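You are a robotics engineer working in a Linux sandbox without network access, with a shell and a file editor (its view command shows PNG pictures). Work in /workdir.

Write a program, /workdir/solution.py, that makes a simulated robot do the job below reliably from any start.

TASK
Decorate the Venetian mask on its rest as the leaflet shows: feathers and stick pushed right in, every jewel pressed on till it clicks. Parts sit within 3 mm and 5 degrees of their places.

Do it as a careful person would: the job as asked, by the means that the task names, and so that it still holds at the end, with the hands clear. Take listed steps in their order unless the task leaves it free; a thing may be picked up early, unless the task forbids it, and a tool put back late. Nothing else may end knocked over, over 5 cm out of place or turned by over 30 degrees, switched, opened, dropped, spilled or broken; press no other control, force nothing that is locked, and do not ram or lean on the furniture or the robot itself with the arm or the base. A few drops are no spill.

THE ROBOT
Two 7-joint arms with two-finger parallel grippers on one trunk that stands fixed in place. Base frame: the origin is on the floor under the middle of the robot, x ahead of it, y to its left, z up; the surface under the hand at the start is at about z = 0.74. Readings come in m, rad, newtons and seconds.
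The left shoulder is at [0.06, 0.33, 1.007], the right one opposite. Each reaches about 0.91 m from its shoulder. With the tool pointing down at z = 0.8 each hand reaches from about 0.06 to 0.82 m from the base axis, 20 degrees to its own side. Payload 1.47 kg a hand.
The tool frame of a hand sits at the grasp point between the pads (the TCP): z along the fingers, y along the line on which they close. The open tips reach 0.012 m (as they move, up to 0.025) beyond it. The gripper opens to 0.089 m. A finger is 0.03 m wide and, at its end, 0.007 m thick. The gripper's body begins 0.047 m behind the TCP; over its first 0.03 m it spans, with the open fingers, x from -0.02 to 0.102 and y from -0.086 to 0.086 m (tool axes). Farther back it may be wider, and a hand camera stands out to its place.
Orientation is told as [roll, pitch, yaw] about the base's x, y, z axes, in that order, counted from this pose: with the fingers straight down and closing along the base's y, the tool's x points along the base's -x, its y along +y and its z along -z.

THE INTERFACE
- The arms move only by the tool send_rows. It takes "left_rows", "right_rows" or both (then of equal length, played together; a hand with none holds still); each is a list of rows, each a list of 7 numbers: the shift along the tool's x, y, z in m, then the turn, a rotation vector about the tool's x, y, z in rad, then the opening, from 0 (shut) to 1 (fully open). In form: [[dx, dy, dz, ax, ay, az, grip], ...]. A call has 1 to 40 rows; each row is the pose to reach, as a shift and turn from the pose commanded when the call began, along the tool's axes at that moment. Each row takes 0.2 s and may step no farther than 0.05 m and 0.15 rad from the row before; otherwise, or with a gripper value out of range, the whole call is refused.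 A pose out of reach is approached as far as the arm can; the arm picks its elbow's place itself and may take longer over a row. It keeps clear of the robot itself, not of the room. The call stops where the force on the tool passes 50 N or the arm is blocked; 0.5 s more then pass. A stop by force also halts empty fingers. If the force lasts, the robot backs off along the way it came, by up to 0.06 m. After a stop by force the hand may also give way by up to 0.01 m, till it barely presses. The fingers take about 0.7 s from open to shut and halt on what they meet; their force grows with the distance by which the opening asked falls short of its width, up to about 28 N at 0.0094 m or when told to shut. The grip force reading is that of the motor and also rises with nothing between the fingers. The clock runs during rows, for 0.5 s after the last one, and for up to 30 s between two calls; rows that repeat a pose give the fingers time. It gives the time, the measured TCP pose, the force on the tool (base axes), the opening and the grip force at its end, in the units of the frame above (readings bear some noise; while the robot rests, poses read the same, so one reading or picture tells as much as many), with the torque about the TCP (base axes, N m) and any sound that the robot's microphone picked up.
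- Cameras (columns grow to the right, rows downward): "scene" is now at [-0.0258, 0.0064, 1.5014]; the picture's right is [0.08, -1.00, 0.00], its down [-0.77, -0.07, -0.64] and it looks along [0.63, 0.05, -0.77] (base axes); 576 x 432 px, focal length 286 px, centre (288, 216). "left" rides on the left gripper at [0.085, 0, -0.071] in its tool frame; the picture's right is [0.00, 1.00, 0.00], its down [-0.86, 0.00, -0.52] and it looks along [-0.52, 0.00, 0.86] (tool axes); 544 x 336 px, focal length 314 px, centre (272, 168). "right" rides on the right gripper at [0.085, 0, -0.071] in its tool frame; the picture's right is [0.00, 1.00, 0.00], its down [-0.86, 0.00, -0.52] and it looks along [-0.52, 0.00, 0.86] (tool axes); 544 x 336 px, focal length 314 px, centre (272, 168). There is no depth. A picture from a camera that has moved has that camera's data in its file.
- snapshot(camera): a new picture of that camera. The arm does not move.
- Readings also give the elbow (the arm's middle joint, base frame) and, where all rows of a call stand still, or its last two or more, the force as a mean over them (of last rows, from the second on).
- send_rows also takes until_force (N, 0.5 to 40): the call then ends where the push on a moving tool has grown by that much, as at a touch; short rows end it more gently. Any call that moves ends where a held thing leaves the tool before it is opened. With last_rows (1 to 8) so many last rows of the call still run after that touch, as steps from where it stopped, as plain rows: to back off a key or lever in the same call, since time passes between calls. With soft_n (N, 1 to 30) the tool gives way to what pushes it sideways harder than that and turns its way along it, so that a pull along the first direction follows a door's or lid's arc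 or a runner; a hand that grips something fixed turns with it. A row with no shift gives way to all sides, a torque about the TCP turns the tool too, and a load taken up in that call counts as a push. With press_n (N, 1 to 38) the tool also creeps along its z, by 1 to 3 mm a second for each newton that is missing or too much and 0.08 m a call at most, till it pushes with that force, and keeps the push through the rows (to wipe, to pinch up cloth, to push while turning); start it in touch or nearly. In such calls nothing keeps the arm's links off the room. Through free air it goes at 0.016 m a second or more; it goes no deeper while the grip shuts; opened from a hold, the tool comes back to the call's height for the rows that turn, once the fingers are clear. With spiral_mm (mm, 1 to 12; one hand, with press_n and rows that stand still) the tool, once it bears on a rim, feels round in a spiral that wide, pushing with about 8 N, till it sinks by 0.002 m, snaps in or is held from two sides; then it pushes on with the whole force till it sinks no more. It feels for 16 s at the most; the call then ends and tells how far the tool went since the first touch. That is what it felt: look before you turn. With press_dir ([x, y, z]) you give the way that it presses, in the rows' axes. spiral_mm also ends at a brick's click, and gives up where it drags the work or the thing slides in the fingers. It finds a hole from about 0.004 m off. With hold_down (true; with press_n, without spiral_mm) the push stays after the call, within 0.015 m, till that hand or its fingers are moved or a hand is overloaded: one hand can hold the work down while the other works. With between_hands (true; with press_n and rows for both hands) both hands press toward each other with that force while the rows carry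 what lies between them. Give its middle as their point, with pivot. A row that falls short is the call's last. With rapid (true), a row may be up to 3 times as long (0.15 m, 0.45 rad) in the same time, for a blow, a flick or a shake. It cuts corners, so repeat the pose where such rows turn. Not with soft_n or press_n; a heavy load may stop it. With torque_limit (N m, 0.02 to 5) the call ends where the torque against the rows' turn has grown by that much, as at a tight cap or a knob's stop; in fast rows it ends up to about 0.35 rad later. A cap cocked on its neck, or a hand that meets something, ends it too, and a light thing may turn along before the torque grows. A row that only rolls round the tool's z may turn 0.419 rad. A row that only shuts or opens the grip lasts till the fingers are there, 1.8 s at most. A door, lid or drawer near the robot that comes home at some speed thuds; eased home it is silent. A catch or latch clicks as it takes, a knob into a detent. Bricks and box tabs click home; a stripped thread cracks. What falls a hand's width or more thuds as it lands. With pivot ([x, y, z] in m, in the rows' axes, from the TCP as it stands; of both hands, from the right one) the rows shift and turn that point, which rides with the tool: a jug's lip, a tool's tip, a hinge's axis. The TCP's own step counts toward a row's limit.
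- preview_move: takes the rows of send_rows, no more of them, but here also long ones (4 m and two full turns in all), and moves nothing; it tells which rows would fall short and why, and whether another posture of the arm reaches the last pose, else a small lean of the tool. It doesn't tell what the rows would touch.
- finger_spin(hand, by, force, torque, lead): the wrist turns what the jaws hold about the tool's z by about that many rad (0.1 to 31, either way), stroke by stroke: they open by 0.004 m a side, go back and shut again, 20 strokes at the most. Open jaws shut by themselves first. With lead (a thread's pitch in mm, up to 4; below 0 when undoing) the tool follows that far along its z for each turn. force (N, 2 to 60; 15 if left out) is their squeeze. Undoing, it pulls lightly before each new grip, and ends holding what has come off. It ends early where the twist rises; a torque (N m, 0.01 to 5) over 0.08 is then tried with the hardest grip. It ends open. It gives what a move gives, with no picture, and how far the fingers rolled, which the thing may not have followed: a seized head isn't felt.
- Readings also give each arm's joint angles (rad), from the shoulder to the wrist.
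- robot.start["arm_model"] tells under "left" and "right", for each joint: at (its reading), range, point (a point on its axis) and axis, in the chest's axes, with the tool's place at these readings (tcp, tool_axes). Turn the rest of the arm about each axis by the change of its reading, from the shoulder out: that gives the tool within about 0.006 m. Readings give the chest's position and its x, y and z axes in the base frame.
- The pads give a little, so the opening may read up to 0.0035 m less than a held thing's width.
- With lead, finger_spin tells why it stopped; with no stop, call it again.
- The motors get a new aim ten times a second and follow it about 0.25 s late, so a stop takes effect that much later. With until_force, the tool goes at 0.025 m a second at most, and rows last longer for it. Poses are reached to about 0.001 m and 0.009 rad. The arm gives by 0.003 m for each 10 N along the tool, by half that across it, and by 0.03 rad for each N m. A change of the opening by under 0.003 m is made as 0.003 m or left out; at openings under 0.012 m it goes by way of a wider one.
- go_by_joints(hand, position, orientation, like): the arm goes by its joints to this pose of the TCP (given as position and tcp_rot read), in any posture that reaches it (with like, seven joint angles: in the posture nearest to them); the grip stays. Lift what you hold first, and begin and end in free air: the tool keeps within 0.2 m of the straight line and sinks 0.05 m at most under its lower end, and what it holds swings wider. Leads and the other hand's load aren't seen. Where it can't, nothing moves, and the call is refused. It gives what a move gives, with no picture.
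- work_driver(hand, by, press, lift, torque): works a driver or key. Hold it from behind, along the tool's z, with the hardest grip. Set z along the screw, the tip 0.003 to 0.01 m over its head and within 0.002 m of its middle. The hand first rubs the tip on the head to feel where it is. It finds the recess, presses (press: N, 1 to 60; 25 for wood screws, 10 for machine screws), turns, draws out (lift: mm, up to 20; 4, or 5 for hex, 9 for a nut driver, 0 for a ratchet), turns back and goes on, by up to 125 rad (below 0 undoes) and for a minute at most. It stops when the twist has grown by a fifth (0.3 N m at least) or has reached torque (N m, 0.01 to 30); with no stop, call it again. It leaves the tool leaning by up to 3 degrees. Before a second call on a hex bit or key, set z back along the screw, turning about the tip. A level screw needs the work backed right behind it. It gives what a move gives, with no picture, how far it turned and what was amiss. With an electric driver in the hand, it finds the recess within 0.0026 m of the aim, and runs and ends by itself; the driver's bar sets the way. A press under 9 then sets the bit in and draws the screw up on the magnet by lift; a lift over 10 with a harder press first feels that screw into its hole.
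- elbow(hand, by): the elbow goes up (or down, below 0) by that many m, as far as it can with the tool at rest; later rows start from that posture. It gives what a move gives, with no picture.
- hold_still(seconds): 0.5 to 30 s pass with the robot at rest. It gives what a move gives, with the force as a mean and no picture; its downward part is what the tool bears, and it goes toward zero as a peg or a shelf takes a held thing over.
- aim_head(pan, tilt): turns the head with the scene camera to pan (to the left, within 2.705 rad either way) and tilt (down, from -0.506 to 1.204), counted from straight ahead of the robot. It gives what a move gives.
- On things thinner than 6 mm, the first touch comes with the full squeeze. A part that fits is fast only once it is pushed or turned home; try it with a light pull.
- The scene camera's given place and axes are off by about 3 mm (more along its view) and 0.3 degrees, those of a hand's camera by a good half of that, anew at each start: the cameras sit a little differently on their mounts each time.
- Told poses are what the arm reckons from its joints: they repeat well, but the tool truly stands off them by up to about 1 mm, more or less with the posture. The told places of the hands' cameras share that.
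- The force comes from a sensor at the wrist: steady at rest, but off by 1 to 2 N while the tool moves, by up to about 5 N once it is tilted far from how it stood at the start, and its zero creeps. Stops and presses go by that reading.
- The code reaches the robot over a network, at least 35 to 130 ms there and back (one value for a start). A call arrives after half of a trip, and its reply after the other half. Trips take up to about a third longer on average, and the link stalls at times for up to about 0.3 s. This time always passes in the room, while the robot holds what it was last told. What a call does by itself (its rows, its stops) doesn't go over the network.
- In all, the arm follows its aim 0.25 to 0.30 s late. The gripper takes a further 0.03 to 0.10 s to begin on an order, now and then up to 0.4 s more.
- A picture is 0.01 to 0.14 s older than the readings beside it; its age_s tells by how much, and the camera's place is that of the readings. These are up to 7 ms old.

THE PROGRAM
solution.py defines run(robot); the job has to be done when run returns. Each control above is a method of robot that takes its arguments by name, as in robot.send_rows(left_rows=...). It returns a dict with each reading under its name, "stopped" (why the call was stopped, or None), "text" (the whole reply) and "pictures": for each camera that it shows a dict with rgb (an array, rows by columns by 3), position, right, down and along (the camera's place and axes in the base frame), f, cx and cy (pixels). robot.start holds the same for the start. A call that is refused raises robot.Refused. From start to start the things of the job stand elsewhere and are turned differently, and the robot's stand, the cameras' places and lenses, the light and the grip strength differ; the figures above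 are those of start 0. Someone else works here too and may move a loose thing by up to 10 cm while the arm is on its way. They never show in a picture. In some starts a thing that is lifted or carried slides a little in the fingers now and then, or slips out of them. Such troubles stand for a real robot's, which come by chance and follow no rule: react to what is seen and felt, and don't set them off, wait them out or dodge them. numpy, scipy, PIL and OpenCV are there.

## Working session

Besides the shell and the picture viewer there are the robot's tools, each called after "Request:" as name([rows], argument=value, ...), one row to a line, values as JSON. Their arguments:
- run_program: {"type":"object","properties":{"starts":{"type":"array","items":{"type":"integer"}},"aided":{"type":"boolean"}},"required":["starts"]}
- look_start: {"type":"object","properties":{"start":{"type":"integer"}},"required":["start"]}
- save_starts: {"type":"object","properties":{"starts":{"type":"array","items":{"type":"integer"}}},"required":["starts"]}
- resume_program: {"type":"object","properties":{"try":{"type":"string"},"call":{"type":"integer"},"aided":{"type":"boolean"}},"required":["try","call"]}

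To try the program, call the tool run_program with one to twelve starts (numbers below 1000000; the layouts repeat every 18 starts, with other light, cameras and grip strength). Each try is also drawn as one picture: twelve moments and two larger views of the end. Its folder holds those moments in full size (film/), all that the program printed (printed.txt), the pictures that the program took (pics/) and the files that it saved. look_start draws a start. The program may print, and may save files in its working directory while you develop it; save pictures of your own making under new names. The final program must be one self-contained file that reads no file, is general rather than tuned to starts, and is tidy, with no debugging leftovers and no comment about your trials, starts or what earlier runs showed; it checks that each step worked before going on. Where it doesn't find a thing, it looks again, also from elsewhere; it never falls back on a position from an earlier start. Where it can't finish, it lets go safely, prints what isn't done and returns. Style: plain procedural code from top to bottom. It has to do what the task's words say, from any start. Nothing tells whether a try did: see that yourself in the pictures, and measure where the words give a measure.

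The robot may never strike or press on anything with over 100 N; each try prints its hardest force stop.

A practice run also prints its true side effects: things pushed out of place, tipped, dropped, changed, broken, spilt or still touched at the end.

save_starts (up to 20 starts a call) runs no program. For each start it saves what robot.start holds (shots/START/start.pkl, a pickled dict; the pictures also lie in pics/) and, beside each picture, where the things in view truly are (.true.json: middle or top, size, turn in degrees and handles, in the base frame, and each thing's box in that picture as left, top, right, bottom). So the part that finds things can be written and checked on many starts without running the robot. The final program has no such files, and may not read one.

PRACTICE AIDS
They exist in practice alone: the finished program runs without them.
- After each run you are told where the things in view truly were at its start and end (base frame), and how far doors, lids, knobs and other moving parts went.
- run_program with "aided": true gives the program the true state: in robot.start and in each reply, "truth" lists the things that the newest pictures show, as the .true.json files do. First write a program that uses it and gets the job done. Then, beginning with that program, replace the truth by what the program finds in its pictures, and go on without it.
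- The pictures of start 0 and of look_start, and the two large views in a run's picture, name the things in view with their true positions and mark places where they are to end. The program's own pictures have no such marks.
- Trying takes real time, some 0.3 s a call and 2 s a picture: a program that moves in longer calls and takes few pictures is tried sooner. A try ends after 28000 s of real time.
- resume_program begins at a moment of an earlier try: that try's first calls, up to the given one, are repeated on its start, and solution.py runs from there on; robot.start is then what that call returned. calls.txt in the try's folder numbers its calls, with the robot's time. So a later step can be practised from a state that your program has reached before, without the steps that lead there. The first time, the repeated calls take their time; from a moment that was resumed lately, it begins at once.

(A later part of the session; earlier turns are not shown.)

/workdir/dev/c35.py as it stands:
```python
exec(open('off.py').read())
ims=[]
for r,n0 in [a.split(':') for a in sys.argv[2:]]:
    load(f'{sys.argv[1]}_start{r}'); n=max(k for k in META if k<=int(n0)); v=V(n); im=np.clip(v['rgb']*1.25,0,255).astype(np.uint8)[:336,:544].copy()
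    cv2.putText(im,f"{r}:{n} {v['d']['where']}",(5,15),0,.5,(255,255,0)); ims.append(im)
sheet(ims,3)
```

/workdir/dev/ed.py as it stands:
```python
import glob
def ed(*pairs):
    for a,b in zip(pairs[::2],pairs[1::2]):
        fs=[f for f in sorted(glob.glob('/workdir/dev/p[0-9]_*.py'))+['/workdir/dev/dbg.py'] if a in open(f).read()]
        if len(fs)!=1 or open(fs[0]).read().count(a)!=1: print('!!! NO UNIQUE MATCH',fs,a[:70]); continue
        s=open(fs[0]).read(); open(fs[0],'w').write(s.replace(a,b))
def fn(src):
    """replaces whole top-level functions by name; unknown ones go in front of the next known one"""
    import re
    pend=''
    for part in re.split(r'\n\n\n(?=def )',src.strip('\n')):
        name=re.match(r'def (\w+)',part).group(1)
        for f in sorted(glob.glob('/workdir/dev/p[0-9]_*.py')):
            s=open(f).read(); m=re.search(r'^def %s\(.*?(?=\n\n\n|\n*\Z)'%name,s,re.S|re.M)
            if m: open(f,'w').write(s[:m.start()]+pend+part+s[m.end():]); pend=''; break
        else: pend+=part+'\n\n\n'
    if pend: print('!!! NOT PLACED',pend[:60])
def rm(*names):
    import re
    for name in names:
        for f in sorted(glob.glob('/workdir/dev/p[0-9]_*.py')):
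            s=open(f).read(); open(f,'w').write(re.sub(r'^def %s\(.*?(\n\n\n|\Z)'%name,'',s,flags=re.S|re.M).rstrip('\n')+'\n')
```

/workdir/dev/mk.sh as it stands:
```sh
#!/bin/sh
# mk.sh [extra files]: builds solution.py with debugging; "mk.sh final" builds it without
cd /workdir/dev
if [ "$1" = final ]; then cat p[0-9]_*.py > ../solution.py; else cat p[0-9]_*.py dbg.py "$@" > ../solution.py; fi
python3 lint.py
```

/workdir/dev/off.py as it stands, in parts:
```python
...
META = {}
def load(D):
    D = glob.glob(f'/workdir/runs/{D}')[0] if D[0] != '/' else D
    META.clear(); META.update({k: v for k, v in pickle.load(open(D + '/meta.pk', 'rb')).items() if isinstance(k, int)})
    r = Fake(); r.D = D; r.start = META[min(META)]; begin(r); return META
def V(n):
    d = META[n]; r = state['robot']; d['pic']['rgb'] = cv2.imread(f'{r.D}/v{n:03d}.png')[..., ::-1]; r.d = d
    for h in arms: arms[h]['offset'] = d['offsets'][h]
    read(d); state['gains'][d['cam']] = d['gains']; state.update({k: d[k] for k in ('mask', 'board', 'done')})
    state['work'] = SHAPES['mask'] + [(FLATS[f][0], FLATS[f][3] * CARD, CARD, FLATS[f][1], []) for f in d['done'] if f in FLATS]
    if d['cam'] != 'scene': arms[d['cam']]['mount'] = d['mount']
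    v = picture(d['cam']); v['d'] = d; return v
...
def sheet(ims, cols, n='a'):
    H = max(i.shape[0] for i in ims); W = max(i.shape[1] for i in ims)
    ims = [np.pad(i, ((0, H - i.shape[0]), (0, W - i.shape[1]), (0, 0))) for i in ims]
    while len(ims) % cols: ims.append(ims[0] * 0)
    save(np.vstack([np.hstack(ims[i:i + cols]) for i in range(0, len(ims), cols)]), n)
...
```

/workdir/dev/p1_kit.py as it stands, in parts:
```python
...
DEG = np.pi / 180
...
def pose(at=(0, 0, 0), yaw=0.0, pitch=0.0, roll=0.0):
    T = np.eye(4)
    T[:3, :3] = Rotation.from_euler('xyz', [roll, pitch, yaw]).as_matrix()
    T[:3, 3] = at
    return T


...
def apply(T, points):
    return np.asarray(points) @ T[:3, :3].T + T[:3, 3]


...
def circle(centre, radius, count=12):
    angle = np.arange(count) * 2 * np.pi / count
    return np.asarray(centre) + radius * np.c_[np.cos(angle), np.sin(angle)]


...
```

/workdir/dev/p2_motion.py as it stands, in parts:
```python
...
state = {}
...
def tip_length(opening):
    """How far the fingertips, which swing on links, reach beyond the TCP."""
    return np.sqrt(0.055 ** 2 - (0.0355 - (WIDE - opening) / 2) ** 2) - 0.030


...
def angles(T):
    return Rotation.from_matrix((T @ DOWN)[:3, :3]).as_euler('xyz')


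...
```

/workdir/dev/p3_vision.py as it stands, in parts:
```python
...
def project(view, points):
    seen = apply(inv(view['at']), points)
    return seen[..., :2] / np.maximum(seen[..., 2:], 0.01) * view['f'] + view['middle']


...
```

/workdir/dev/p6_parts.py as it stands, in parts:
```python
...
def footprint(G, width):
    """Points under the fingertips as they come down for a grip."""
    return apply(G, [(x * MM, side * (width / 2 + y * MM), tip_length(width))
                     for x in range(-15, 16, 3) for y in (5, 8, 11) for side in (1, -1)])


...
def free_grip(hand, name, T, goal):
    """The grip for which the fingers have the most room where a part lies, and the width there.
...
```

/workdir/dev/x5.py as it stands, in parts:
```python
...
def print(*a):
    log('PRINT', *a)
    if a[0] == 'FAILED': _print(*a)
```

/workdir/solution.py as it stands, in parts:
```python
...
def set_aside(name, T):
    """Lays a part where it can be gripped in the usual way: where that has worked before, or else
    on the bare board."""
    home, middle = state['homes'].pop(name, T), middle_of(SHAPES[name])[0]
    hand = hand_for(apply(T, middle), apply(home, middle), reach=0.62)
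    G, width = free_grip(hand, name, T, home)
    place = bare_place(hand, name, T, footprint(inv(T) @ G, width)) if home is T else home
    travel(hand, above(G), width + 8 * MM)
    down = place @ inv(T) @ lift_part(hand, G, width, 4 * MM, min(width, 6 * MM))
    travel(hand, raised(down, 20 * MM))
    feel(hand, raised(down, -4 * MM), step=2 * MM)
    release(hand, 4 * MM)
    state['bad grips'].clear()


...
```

Request:
run_program(starts=[127,128,129,130,131,135,136,138], aided=true)

```text
start 127: the program ran to its end; ended at 689 s after 358 calls; force stops 0; side effects: none; picture: runs/028_start127/film.png
truly, at the start (base frame, m): lilac crown middle [0.513, 0.26, 0.761], turned -90.0 degrees; pink petal middle [0.516, 0.128, 0.761], turned -90.0 degrees; left yellow brow middle [0.394, 0.265, 0.761], turned -90.0 degrees; left pink frill middle [0.416, 0.135, 0.761], turned -90.0 degrees; right yellow brow middle [0.378, -0.405, 0.761], turned -90.0 degrees; right pink frill middle [0.376, -0.275, 0.761], turned -90.0 degrees; purple feather middle [0.556, -0.348, 0.765], turned -180.0 degrees; orange feather middle [0.502, -0.405, 0.765], turned -180.0 degrees; teal feather middle [0.448, -0.348, 0.765], turned -180.0 degrees; gold stick middle [0.283, -0.381, 0.765], turned -180.0 degrees; card mask middle [0.427, -0.07, 0.774], turned -90.0 degrees; mask work board middle [0.408, -0.07, 0.758], turned -90.0 degrees; mask leaflet middle [0.794, 0.026, 0.873], turned -102.0 degrees
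truly, at the end (base frame, m): lilac crown middle [0.47, -0.069, 0.779], turned -90.0 degrees; pink petal middle [0.454, -0.069, 0.783], turned -90.0 degrees; left yellow brow middle [0.43, -0.002, 0.779], turned -90.0 degrees; left pink frill middle [0.386, 0.03, 0.779], turned -89.0 degrees; right yellow brow middle [0.431, -0.137, 0.779], turned -90.0 degrees; right pink frill middle [0.386, -0.169, 0.779], turned -91.0 degrees; purple feather middle [0.529, 0.009, 0.763], turned -56.0 degrees; orange feather middle [0.553, -0.069, 0.763], turned -90.0 degrees; teal feather middle [0.529, -0.147, 0.763], turned -124.0 degrees; gold stick middle [0.323, -0.203, 0.762], turned 122.0 degrees; red jewel middle [0.313, -0.008, 0.758], turned -90.0 degrees; white pearl stud middle [0.281, -0.112, 0.758], turned -178.0 degrees; green jewel middle [0.313, 0.037, 0.757], turned -90.0 degrees; blue jewel middle [0.313, 0.127, 0.757], turned -90.0 degrees; folded teal t-shirt middle [0.563, -0.604, 0.771], turned -89.0 degrees; red tape gun middle [0.437, -0.836, 0.769], turned 10.0 degrees

start 128: the program ran to its end; ended at 641 s after 328 calls; force stops 0; side effects: none; picture: runs/028_start128/film.png
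truly, at the start (base frame, m): lilac crown middle [0.613, 0.31, 0.761], turned -90.0 degrees; pink petal middle [0.616, 0.178, 0.761], turned -90.0 degrees; left yellow brow middle [0.494, 0.315, 0.761], turned -90.0 degrees; left pink frill middle [0.516, 0.185, 0.761], turned -90.0 degrees; right yellow brow middle [0.478, -0.355, 0.761], turned -90.0 degrees; right pink frill middle [0.476, -0.225, 0.761], turned -90.0 degrees; purple feather middle [0.656, -0.298, 0.765], turned -180.0 degrees; orange feather middle [0.602, -0.355, 0.765], turned -180.0 degrees; teal feather middle [0.548, -0.298, 0.765], turned -180.0 degrees; gold stick middle [0.383, -0.331, 0.765], turned -180.0 degrees; red jewel middle [0.413, 0.042, 0.758], turned -90.0 degrees; green jewel middle [0.39, 0.091, 0.757], turned 25.0 degrees; blue jewel middle [0.413, 0.132, 0.757], turned -90.0 degrees; blue jewel middle [0.368, 0.132, 0.757], turned -90.0 degrees; blue jewel middle [0.392, 0.19, 0.757], turned -90.0 degrees; teal jewel middle [0.426, 0.334, 0.757], turned -41.0 degrees
truly, at the end (base frame, m): lilac crown middle [0.57, -0.018, 0.779], turned -90.0 degrees; pink petal middle [0.554, -0.019, 0.783], turned -90.0 degrees; left yellow brow middle [0.53, 0.049, 0.779], turned -89.0 degrees; left pink frill middle [0.485, 0.081, 0.779], turned -88.0 degrees; right yellow brow middle [0.531, -0.086, 0.779], turned -90.0 degrees; right pink frill middle [0.486, -0.118, 0.779], turned -90.0 degrees; purple feather middle [0.628, 0.06, 0.763], turned -55.0 degrees; orange feather middle [0.653, -0.019, 0.763], turned -90.0 degrees; teal feather middle [0.629, -0.096, 0.763], turned -123.0 degrees; gold stick middle [0.423, -0.153, 0.762], turned 122.0 degrees; red jewel middle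 [0.413, 0.042, 0.758], turned -90.0 degrees; green jewel middle [0.39, 0.091, 0.757], turned 25.0 degrees; blue jewel middle [0.392, 0.19, 0.757], turned -90.0 degrees; red tape gun middle [0.537, -0.786, 0.769], turned 10.0 degrees; folded teal t-shirt middle [0.663, -0.554, 0.771], turned -89.0 degrees

start 129: the program ran to its end; ended at 708 s after 373 calls; force stops 0; side effects: none; picture: runs/028_start129/film.png
truly, at the start (base frame, m): lilac crown middle [0.613, 0.26, 0.761], turned -90.0 degrees; pink petal middle [0.616, 0.128, 0.761], turned -90.0 degrees; left yellow brow middle [0.494, 0.265, 0.761], turned -90.0 degrees; left pink frill middle [0.516, 0.135, 0.761], turned -90.0 degrees; right yellow brow middle [0.478, -0.405, 0.761], turned -90.0 degrees; right pink frill middle [0.476, -0.275, 0.761], turned -90.0 degrees; purple feather middle [0.656, -0.348, 0.765], turned -180.0 degrees; orange feather middle [0.602, -0.405, 0.765], turned -180.0 degrees; teal feather middle [0.548, -0.348, 0.765], turned -180.0 degrees; gold stick middle [0.383, -0.381, 0.765], turned -180.0 degrees; red jewel middle [0.413, -0.008, 0.758], turned -90.0 degrees; white pearl stud middle [0.369, -0.281, 0.758], turned -122.0 degrees; green jewel middle [0.413, 0.037, 0.757], turned -90.0 degrees; blue jewel middle [0.413, 0.082, 0.757], turned -90.0 degrees; blue jewel middle [0.413, 0.127, 0.757], turned -90.0 degrees; blue jewel middle [0.368, 0.127, 0.757], turned -90.0 degrees
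truly, at the end (base frame, m): lilac crown middle [0.57, -0.068, 0.779], turned -90.0 degrees; pink petal middle [0.555, -0.068, 0.783], turned -90.0 degrees; left yellow brow middle [0.53, -0.002, 0.779], turned -89.0 degrees; left pink frill middle [0.485, 0.031, 0.779], turned -89.0 degrees; right yellow brow middle [0.531, -0.136, 0.779], turned -90.0 degrees; right pink frill middle [0.486, -0.168, 0.779], turned -91.0 degrees; purple feather middle [0.628, 0.01, 0.763], turned -55.0 degrees; orange feather middle [0.652, -0.069, 0.763], turned -90.0 degrees; teal feather middle [0.629, -0.146, 0.763], turned -123.0 degrees; gold stick middle [0.423, -0.203, 0.762], turned 122.0 degrees; red jewel middle [0.413, -0.008, 0.758], turned -90.0 degrees; blue jewel middle [0.413, 0.127, 0.757], turned -90.0 degrees; red tape gun middle [0.537, -0.836, 0.769], turned 10.0 degrees; folded teal t-shirt middle [0.663, -0.604, 0.771], turned -89.0 degrees; folded teal t-shirt middle [0.673, -0.6, 0.75], turned -91.0 degrees

start 130: the program ran to its end; ended at 1016 s after 550 calls; force stops 0; side effects: none; picture: runs/028_start130/film.png
truly, at the start (base frame, m): lilac crown middle [0.563, 0.41, 0.761], turned -90.0 degrees; pink petal middle [0.566, 0.278, 0.761], turned -90.0 degrees; left yellow brow middle [0.444, 0.415, 0.761], turned -90.0 degrees; left pink frill middle [0.466, 0.285, 0.761], turned -90.0 degrees; right yellow brow middle [0.428, -0.255, 0.761], turned -90.0 degrees; right pink frill middle [0.426, -0.125, 0.761], turned -90.0 degrees; purple feather middle [0.606, -0.198, 0.765], turned -180.0 degrees; orange feather middle [0.552, -0.255, 0.765], turned -180.0 degrees; teal feather middle [0.498, -0.198, 0.765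], turned -180.0 degrees; gold stick middle [0.333, -0.231, 0.765], turned -180.0 degrees; red jewel middle [0.363, 0.142, 0.758], turned -90.0 degrees; green jewel middle [0.363, 0.187, 0.757], turned -90.0 degrees; blue jewel middle [0.353, 0.219, 0.757], turned 131.0 degrees; blue jewel middle [0.318, 0.232, 0.757], turned -90.0 degrees; blue jewel middle [0.353, 0.286, 0.757], turned 77.0 degrees; blue jewel middle [0.318, 0.277, 0.757], turned -90.0 degrees
truly, at the end (base frame, m): lilac crown middle [0.519, 0.079, 0.779], turned -90.0 degrees; pink petal middle [0.545, 0.169, 0.769], turned -88.0 degrees; left yellow brow middle [0.48, 0.147, 0.779], turned -90.0 degrees; left pink frill middle [0.436, 0.179, 0.779], turned -89.0 degrees; right yellow brow middle [0.48, 0.012, 0.779], turned -91.0 degrees; right pink frill middle [0.435, -0.02, 0.779], turned -91.0 degrees; purple feather middle [0.578, 0.158, 0.763], turned -55.0 degrees; orange feather middle [0.602, 0.078, 0.763], turned -91.0 degrees; teal feather middle [0.578, 0.001, 0.763], turned -124.0 degrees; gold stick middle [0.371, -0.053, 0.762], turned 121.0 degrees; red jewel middle [0.363, 0.142, 0.758], turned -90.0 degrees; white pearl stud middle [0.275, -0.031, 0.747], turned 51.0 degrees; green jewel middle [0.363, 0.187, 0.757], turned -90.0 degrees; green jewel middle [0.276, 0.196, 0.746], turned 145.0 degrees; blue jewel middle [0.353, 0.219, 0.757], turned 131.0 degrees; blue jewel middle [0.318, 0.232, 0.757], turned -90.0 degrees
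truly, parts that move: brown carton left bottom flap turns from 90 (shut) to 0 (open) degrees: 0 at the start, 0 to 0 on the way, 0 at the end; brown carton front bottom flap turns from 90 (shut) to 0 (open) degrees: 0 at the start, 0 to 0 on the way, 0 at the end; brown carton left wall turns from 90 (shut) to 0 (open) degrees: 2 at the start, 2 to 2 on the way, 2 at the end
FAILED petal

start 131: the program ran to its end; ended at 619 s after 322 calls; force stops 0; side effects: none; picture: runs/028_start131/film.png
truly, at the start (base frame, m): lilac crown middle [0.663, 0.36, 0.761], turned -90.0 degrees; pink petal middle [0.666, 0.228, 0.761], turned -90.0 degrees; left yellow brow middle [0.544, 0.365, 0.761], turned -90.0 degrees; left pink frill middle [0.566, 0.235, 0.761], turned -90.0 degrees; right yellow brow middle [0.528, -0.305, 0.761], turned -90.0 degrees; right pink frill middle [0.526, -0.175, 0.761], turned -90.0 degrees; purple feather middle [0.706, -0.248, 0.765], turned 180.0 degrees; orange feather middle [0.652, -0.305, 0.765], turned 180.0 degrees; teal feather middle [0.598, -0.248, 0.765], turned 180.0 degrees; gold stick middle [0.433, -0.281, 0.765], turned -180.0 degrees; red jewel middle [0.463, 0.092, 0.758], turned -90.0 degrees; white pearl stud middle [0.452, 0.315, 0.758], turned 90.0 degrees; green jewel middle [0.463, 0.137, 0.757], turned -90.0 degrees; green jewel middle [0.418, 0.137, 0.757], turned -90.0 degrees; blue jewel middle [0.463, 0.182, 0.757], turned -90.0 degrees; blue jewel middle [0.369, 0.177, 0.746], turned -32.0 degrees
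truly, at the end (base frame, m): lilac crown middle [0.62, 0.03, 0.779], turned -90.0 degrees; pink petal middle [0.605, 0.03, 0.783], turned -90.0 degrees; left yellow brow middle [0.581, 0.098, 0.779], turned -90.0 degrees; left pink frill middle [0.536, 0.13, 0.779], turned -90.0 degrees; right yellow brow middle [0.581, -0.037, 0.779], turned -91.0 degrees; right pink frill middle [0.536, -0.069, 0.779], turned -90.0 degrees; purple feather middle [0.679, 0.109, 0.763], turned -56.0 degrees; orange feather middle [0.703, 0.03, 0.763], turned -90.0 degrees; teal feather middle [0.678, -0.048, 0.763], turned -125.0 degrees; gold stick middle [0.473, -0.104, 0.762], turned 123.0 degrees; red jewel middle [0.463, 0.092, 0.758], turned -90.0 degrees; green jewel middle [0.463, 0.137, 0.757], turned -90.0 degrees; blue jewel middle [0.463, 0.212, 0.757], turned -139.0 degrees; red tape gun middle [0.587, -0.736, 0.769], turned 10.0 degrees

start 135: the program ran to its end; ended at 525 s after 288 calls; force stops 0; side effects: none; picture: runs/028_start135/film.png
truly, at the start (base frame, m): lilac crown middle [0.563, 0.41, 0.761], turned -90.0 degrees; pink petal middle [0.566, 0.278, 0.761], turned -90.0 degrees; left yellow brow middle [0.444, 0.415, 0.761], turned -90.0 degrees; left pink frill middle [0.466, 0.285, 0.761], turned -90.0 degrees; right yellow brow middle [0.428, -0.255, 0.761], turned -90.0 degrees; right pink frill middle [0.426, -0.125, 0.761], turned -90.0 degrees; purple feather middle [0.606, -0.198, 0.765], turned 180.0 degrees; orange feather middle [0.552, -0.255, 0.765], turned 180.0 degrees; teal feather middle [0.498, -0.198, 0.765], turned 180.0 degrees; gold stick middle [0.333, -0.231, 0.765], turned -180.0 degrees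; red jewel middle [0.336, 0.141, 0.758], turned -29.0 degrees; blue jewel middle [0.375, 0.297, 0.757], turned -43.0 degrees; teal jewel middle [0.376, 0.374, 0.757], turned -49.0 degrees; card mask middle [0.477, 0.08, 0.774], turned -90.0 degrees; mask work board middle [0.458, 0.08, 0.758], turned -90.0 degrees; mask leaflet middle [0.812, 0.108, 0.873], turned -107.0 degrees
truly, at the end (base frame, m): lilac crown middle [0.519, 0.08, 0.779], turned -90.0 degrees; pink petal middle [0.505, 0.08, 0.783], turned -90.0 degrees; left yellow brow middle [0.48, 0.148, 0.779], turned -89.0 degrees; left pink frill middle [0.435, 0.18, 0.779], turned -89.0 degrees; right yellow brow middle [0.481, 0.013, 0.779], turned -91.0 degrees; right pink frill middle [0.436, -0.019, 0.779], turned -90.0 degrees; purple feather middle [0.578, 0.159, 0.763], turned -55.0 degrees; orange feather middle [0.602, 0.08, 0.763], turned -90.0 degrees; teal feather middle [0.578, 0.002, 0.763], turned -124.0 degrees; gold stick middle [0.373, -0.053, 0.762], turned 122.0 degrees; red jewel middle [0.336, 0.141, 0.758], turned -29.0 degrees; blue jewel middle [0.375, 0.297, 0.757], turned -43.0 degrees; red tape gun middle [0.487, -0.686, 0.769], turned 10.0 degrees; brown carton left bottom flap middle [0.408, -0.86, 0.748], turned to 0.0 degrees (shut 90.0, open 0.0); brown carton front bottom flap middle [0.404, -0.895, 0.742], turned to 0.0 degrees (shut 90.0, open 0.0); brown carton left wall middle [0.493, -0.86, 0.748], turned to 2.0 degrees (shut 90.0, open 0.0)
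truly, parts that move: brown carton left bottom flap turns from 90 (shut) to 0 (open) degrees: 0 at the start, 0 to 0 on the way, 0 at the end; brown carton front bottom flap turns from 90 (shut) to 0 (open) degrees: 0 at the start, 0 to 0 on the way, 0 at the end; brown carton left wall turns from 90 (shut) to 0 (open) degrees: 2 at the start, 2 to 2 on the way, 2 at the end

start 136: the program ran to its end; ended at 650 s after 338 calls; force stops 0; side effects: none; picture: runs/028_start136/film.png
truly, at the start (base frame, m): lilac crown middle [0.663, 0.26, 0.761], turned -90.0 degrees; pink petal middle [0.666, 0.128, 0.761], turned -90.0 degrees; left yellow brow middle [0.544, 0.265, 0.761], turned -90.0 degrees; left pink frill middle [0.566, 0.135, 0.761], turned -90.0 degrees; right yellow brow middle [0.528, -0.405, 0.761], turned -90.0 degrees; right pink frill middle [0.526, -0.275, 0.761], turned -90.0 degrees; purple feather middle [0.706, -0.348, 0.765], turned -180.0 degrees; orange feather middle [0.652, -0.405, 0.765], turned -180.0 degrees; teal feather middle [0.598, -0.348, 0.765], turned -180.0 degrees; gold stick middle [0.433, -0.381, 0.765], turned -180.0 degrees; red jewel middle [0.463, -0.008, 0.758], turned -90.0 degrees; white pearl stud middle [0.368, 0.211, 0.747], turned 100.0 degrees; green jewel middle [0.463, 0.037, 0.757], turned -90.0 degrees; green jewel middle [0.418, 0.037, 0.757], turned -90.0 degrees; blue jewel middle [0.463, 0.082, 0.757], turned -90.0 degrees; blue jewel middle [0.402, 0.109, 0.757], turned -58.0 degrees
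truly, at the end (base frame, m): lilac crown middle [0.62, -0.069, 0.779], turned -90.0 degrees; pink petal middle [0.604, -0.069, 0.783], turned -90.0 degrees; left yellow brow middle [0.58, -0.002, 0.779], turned -89.0 degrees; left pink frill middle [0.535, 0.029, 0.779], turned -90.0 degrees; right yellow brow middle [0.581, -0.136, 0.779], turned -90.0 degrees; right pink frill middle [0.537, -0.169, 0.779], turned -90.0 degrees; purple feather middle [0.678, 0.01, 0.763], turned -55.0 degrees; orange feather middle [0.703, -0.069, 0.763], turned -90.0 degrees; teal feather middle [0.68, -0.147, 0.763], turned -123.0 degrees; gold stick middle [0.473, -0.204, 0.762], turned 122.0 degrees; red jewel middle [0.463, -0.008, 0.758], turned -90.0 degrees; green jewel middle [0.463, 0.037, 0.757], turned -90.0 degrees; blue jewel middle [0.463, 0.127, 0.757], turned -90.0 degrees

start 138: the program ran to its end; ended at 632 s after 322 calls; force stops 0; side effects: none; picture: runs/028_start138/film.png
truly, at the start (base frame, m): lilac crown middle [0.613, 0.31, 0.761], turned -90.0 degrees; pink petal middle [0.616, 0.178, 0.761], turned -90.0 degrees; left yellow brow middle [0.494, 0.315, 0.761], turned -90.0 degrees; left pink frill middle [0.516, 0.185, 0.761], turned -90.0 degrees; right yellow brow middle [0.478, -0.355, 0.761], turned -90.0 degrees; right pink frill middle [0.476, -0.225, 0.761], turned -90.0 degrees; purple feather middle [0.656, -0.298, 0.765], turned -180.0 degrees; orange feather middle [0.602, -0.355, 0.765], turned -180.0 degrees; teal feather middle [0.548, -0.298, 0.765], turned -180.0 degrees; gold stick middle [0.383, -0.331, 0.765], turned -180.0 degrees; red jewel middle [0.391, 0.003, 0.758], turned 121.0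 degrees; white pearl stud middle [0.35, -0.191, 0.758], turned -32.0 degrees; green jewel middle [0.391, 0.09, 0.757], turned -14.0 degrees; green jewel middle [0.31, 0.071, 0.746], turned 167.0 degrees; blue jewel middle [0.413, 0.132, 0.757], turned -90.0 degrees; blue jewel middle [0.323, 0.116, 0.746], turned -177.0 degrees
truly, at the end (base frame, m): lilac crown middle [0.57, -0.019, 0.779], turned -90.0 degrees; pink petal middle [0.554, -0.02, 0.783], turned -90.0 degrees; left yellow brow middle [0.531, 0.048, 0.779], turned -90.0 degrees; left pink frill middle [0.486, 0.08, 0.779], turned -89.0 degrees; right yellow brow middle [0.53, -0.087, 0.779], turned -91.0 degrees; right pink frill middle [0.486, -0.119, 0.779], turned -91.0 degrees; purple feather middle [0.628, 0.059, 0.763], turned -55.0 degrees; orange feather middle [0.652, -0.02, 0.763], turned -90.0 degrees; teal feather middle [0.628, -0.098, 0.763], turned -124.0 degrees; gold stick middle [0.423, -0.155, 0.762], turned 124.0 degrees; red jewel middle [0.391, 0.003, 0.758], turned 121.0 degrees; green jewel middle [0.391, 0.09, 0.757], turned -14.0 degrees; blue jewel middle [0.407, 0.164, 0.757], turned -57.0 degrees; red tape gun middle [0.537, -0.786, 0.769], turned 10.0 degrees; folded teal t-shirt middle [0.663, -0.554, 0.771], turned -89.0 degrees
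```

```bash
cd /workdir/dev; ./mk.sh final; cd ../runs; grep -c CHAOS 028_start*/log.txt | tr '\n' ' '; echo; cat 028_start*/log.txt | grep PRINT | sed 's/.*: //' | sort | uniq -c | sort -rn | head -12; sed -n '/STEP petal/,$p' 028_start130/log.txt | grep -E "PRINT|CHAOS|ASIDE|take" | cut -c1-170; cd ../dev; python3 c35.py 028 130:380 130:400 130:545
```

```text
1677 lines
028_start127/log.txt:4 028_start128/log.txt:3 028_start129/log.txt:4 028_start130/log.txt:4 028_start131/log.txt:2 028_start135/log.txt:2 028_start136/log.txt:4 028_start138/log.txt:3 
     26 it slipped out of the fingers
     17 it had to be laid straight first
      9 the fingers came down on something
      2 the grip missed
      2 it was not found
      2 [321] PRINT The mask is decorated.
      1 [549] PRINT The mask is decorated.
      1 [547] PRINT FAILED petal
      1 [372] PRINT The mask is decorated.
      1 [357] PRINT The mask is decorated.
      1 [337] PRINT The mask is decorated.
      1 [327] PRINT The mask is decorated.
[312]   take left (89.1 197.8 3.8 0.0 0.1 179.9) off (-0.4 -0.2 0.0) w 46.2 45.9 19.2
[315] CHAOS petal (38.7 34.4 57.5) 
[315] PRINT petal: it slipped out of the fingers
[321] ASIDE petal (39.4 89.7 7.9 15.0 26.6 3.9) home (61.3 198.0 -13.9 0.1 0.0 -0.0)
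[327] PRINT petal: the fingers came down on something
[334] ASIDE petal (40.1 89.6 7.7 15.6 26.7 4.4) home None
[342] PRINT petal: the fingers came down on something
[374] PRINT petal: it was not found
[396] ASIDE petal (40.3 89.1 6.7 15.1 26.1 5.0) home None
[404] PRINT petal: the fingers came down on something
[411] ASIDE petal (40.5 89.0 6.7 15.1 25.8 4.8) home None
[419] PRINT petal: the fingers came down on something
[456] PRINT petal: it was not found
[477] ASIDE petal (41.4 88.5 6.7 13.6 25.1 5.2) home None
[485] PRINT petal: the fingers came down on something
[492] ASIDE petal (42.0 88.2 6.2 13.2 24.6 5.4) home None
[500] PRINT petal: the fingers came down on something
[507] ASIDE petal (42.2 87.4 5.9 15.0 24.9 6.4) home None
[515] PRINT petal: the fingers came down on something
[524] ASIDE petal (42.3 87.2 5.7 14.9 24.5 6.3) home None
[532] PRINT petal: the fingers came down on something
[539] ASIDE petal (43.4 86.6 5.1 15.6 24.0 7.5) home None
[547] PRINT petal: the fingers came down on something
[547] PRINT FAILED petal
[549] PRINT The mask is decorated.
```

View /workdir/pics/a.png

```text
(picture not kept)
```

```bash
cd /workdir/runs; sed -n '/CHAOS petal/,$p' 028_start130/log.txt | grep -E "  mv " | cut -c1-120; cd ../dev; cat > c54.py <<'E'
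from off import *
import off
load('028_start130')
print([(n,META[n]['where']) for n in sorted(META) if 315<n<345])
v=V(323); off.overview=lambda *a: v
T=state['board']@pose((.0394,.0897,.0079),3.9*DEG,26.6*DEG,15*DEG)
state['bad grips']=[]
im=cv2.resize(np.clip(v['rgb']*1.3,0,255).astype(np.uint8),None,fx=3,fy=3,interpolation=cv2.INTER_CUBIC); ims=[]
c=np.int32(project(v,apply(T,(.027,0,0)))*3)
for i in range(10):
    G,w=free_grip('left','petal',T,T); state['bad grips'].append(G)
    print(np.r_[(inv(state['board'])@G)[:3,3]*1e3,angles(G)/DEG].round(0),round(w*1e3,1),'tips',(apply(inv(state['board'])@G,[(0,s*(w/2+.007),tip_length(w)) for s in (1,-1)])*1e3).round(0).tolist())
    j=im.copy()
    for p in project(v,footprint(G,w)): cv2.circle(j,tuple(np.int32(p*3)),2,(0,255,0),-1)
    ims.append(j[max(0,c[1]-150):c[1]+150,c[0]-150:c[0]+150])
sheet(ims,5)
E
python3 c54.py
```

```text
[327]     mv l 2.5 (57.6 97.0 24.7) F (0.1 0.1 0.7) w 56.8 T
[342]     mv l 2.5 (67.4 91.5 22.5) F (0.6 -0.2 0.8) w 58.7 T
[404]     mv l 2.5 (55.6 90.2 29.8) F (0.7 -0.4 1.3) w 54.1 T
[419]     mv l 2.5 (78.2 88.0 19.8) F (0.7 0.2 0.9) w 54.1 T
[485]     mv l 2.5 (65.8 86.8 23.8) F (0.6 0.3 1.9) w 54.1 T
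[500]     mv l 2.5 (78.8 88.7 21.8) F (1.0 0.6 2.9) w 54.8 T
[515]     mv l 2.5 (54.0 81.6 33.8) F (1.4 0.6 2.0) w 53.5 T
[532]     mv l 2.5 (80.6 90.5 19.4) F (0.5 0.3 3.0) w 57.8 T
[547]     mv l 2.5 (67.6 82.7 24.2) F (1.1 1.3 2.2) w 54.8 T
[(317, 'overview'), (319, 'look_at_part'), (321, 'look_at_part'), (324, 'overview'), (330, 'overview'), (332, 'look_at_part'), (334, 'look_at_part'), (337, 'overview'), (339, 'overview')]Traceback (most recent call last):
  File "/workdir/dev/c54.py", line 5, in <module>
    v=V(323); off.overview=lambda *a: v
  File "/workdir/dev/off.py", line 14, in V
    d = META[n]; r = state['robot']; d['pic']['rgb'] = cv2.imread(f'{r.D}/v{n:03d}.png')[..., ::-1]; r.d = d
        ~~~~^^^
KeyError: 323
```

View /workdir/pics/a.png

```text
The path /workdir/pics/a.png does not exist. Please provide a valid path.
```

```bash
cd /workdir/dev; sed -i 's/V(323)/V(324)/' c54.py; python3 c54.py
```

```text
[(317, 'overview'), (319, 'look_at_part'), (321, 'look_at_part'), (324, 'overview'), (330, 'overview'), (332, 'look_at_part'), (334, 'look_at_part'), (337, 'overview'), (339, 'overview')]
[ 57.  97.  18.   1.   0. 151.] 48.8 tips [[41.0, 69.0, -4.0], [72.0, 123.0, -5.0]]
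[ 66.  92.  12.  -4.   0. -35.] 50.8 tips [[84.0, 117.0, -13.0], [47.0, 64.0, -8.0]]
[77. 88.  7. 13.  0. -3.] 46.1 tips [[78.0, 123.0, -9.0], [75.0, 64.0, -23.0]]
[ 50.  89.  20. -11.   0. 172.] 46.0 tips [[47.0, 64.0, -8.0], [55.0, 122.0, 3.0]]
[63. 87. 13. 13.  0. -3.] 46.2 tips [[65.0, 122.0, -2.0], [62.0, 63.0, -16.0]]
[77. 90.  8. 23.  0. 20.] 47.8 tips [[64.0, 125.0, -1.0], [84.0, 72.0, -25.0]]
[65. 83. 13. 23.  0. 20.] 47.8 tips [[52.0, 119.0, 4.0], [71.0, 65.0, -21.0]]
[54. 80. 17. 21.  0. 14.] 46.8 tips [[45.0, 116.0, 7.0], [59.0, 61.0, -15.0]]
[ 57.  97.  18.   1.   0. 151.] 48.8 tips [[41.0, 69.0, -4.0], [72.0, 123.0, -5.0]]
[ 77.  86.   5.  -2.   0. 156.] 47.3 tips [[65.0, 59.0, -19.0], [90.0, 114.0, -17.0]]
```

View /workdir/pics/a.png

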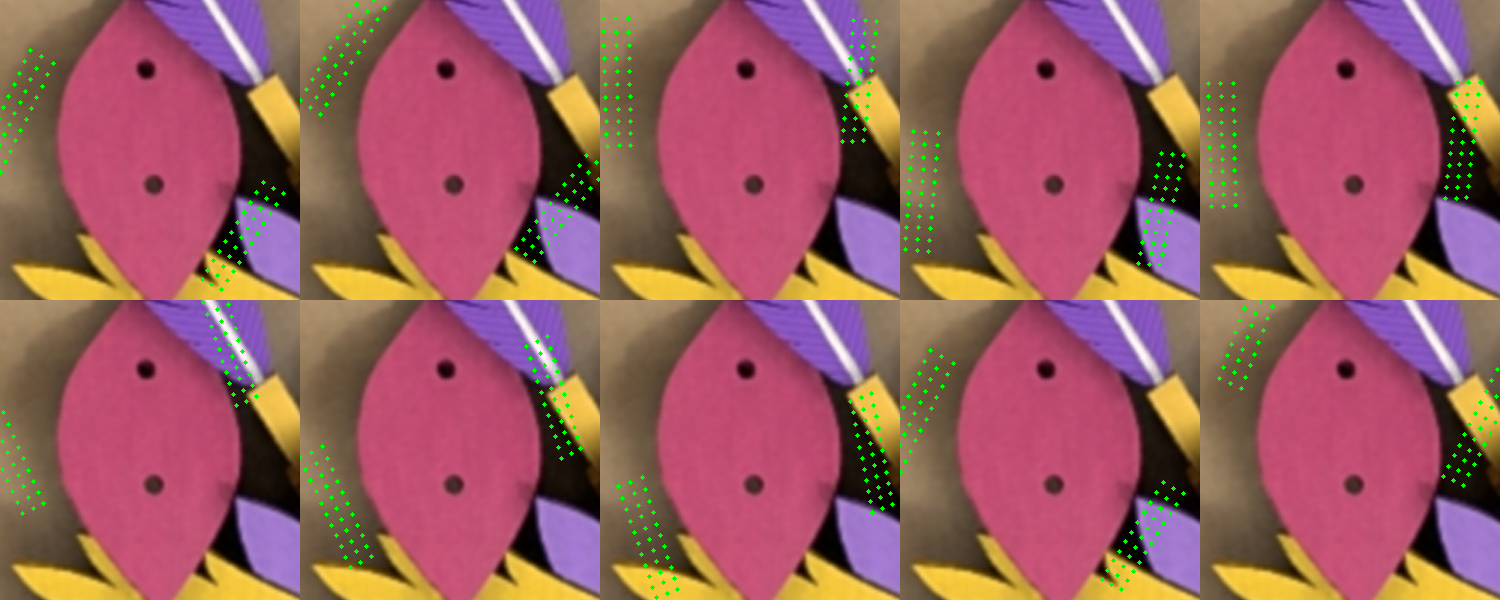

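```bash
cd /workdir/dev; python3 - <<'E'
from ed import *
ed("state['homes'].pop(name, T), middle_of", "state['homes'].get(name, T), middle_of",
"""    state['bad grips'].clear()
""", """    state['homes'].pop(name, None)
    state['bad grips'].clear()
""")
E
./mk.sh final; python3 c29.py | md5sum; grep -n "#" ../solution.py | grep -v -- "-----" | cut -c1-170; grep -n -i -E "open\(|pickle|truth|imwrite|\blog\(|start [0-9]|trial" ../solution.py; md5sum ../solution.py; cp ../solution.py final_029.py
```

```text
1678 lines
f590c16a2f6acb7cb69912752b116df9  -
98:# The mask's frame lies in the middle of its top face: x toward the feathers, y to the left.
130:# A feather's or the stick's frame lies in the end that goes in, with x along it.
136:BALL = circle((145 * MM, 0), np.array([10, 7]) * MM)  # As it looks from over the shaft.
138:# The tops of the pegs.
147:# The middle of each socket's mouth, with x pointing out of it.
154:# Flat parts, drawn where they belong: colour, outline, pegs, layer, and the grip (x, y, heading,
155:# width). The grips put one pad along an edge and the other on a point opposite its middle.
167:# What the cameras look for: layers of (colour, height, thickness, outline, holes).
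176:# The jewel for each peg, and the heading at which the fingers have room there.
375:# Hue and its spread in degrees, and the saturation from which a colour counts.
446:    if colour == 'quill':  # Where it mirrors the lamp, it is pale yellow or white.
450:    if colour == 'orange':  # Shadows on the board have the same hue.
532:            # Where the side wall shows, the edge found may be its top or its foot.
649:# A jewel's frame lies on its axis, JEWEL_MIDDLE over its base, with z toward the stone.
748:    else:  # A facet that mirrors the lamp shows no colour.
839:    if colour == 'pearl' and is_tipped(J):  # With its stone hidden, it may also be the large one.
862:# Where the fingertips stand for the pictures of the work area, in the board's frame.
1670:        for _ in range(0 if undone else 2):  # A part may come free once the others are in place.
713:    tone = np.dstack([rgb / rgb.sum(2, keepdims=True) / 0.025, np.log(rgb.sum(2)) / 0.2])
e3aca2281406f7f543e8c0afe9b4448b  ../solution.py
```

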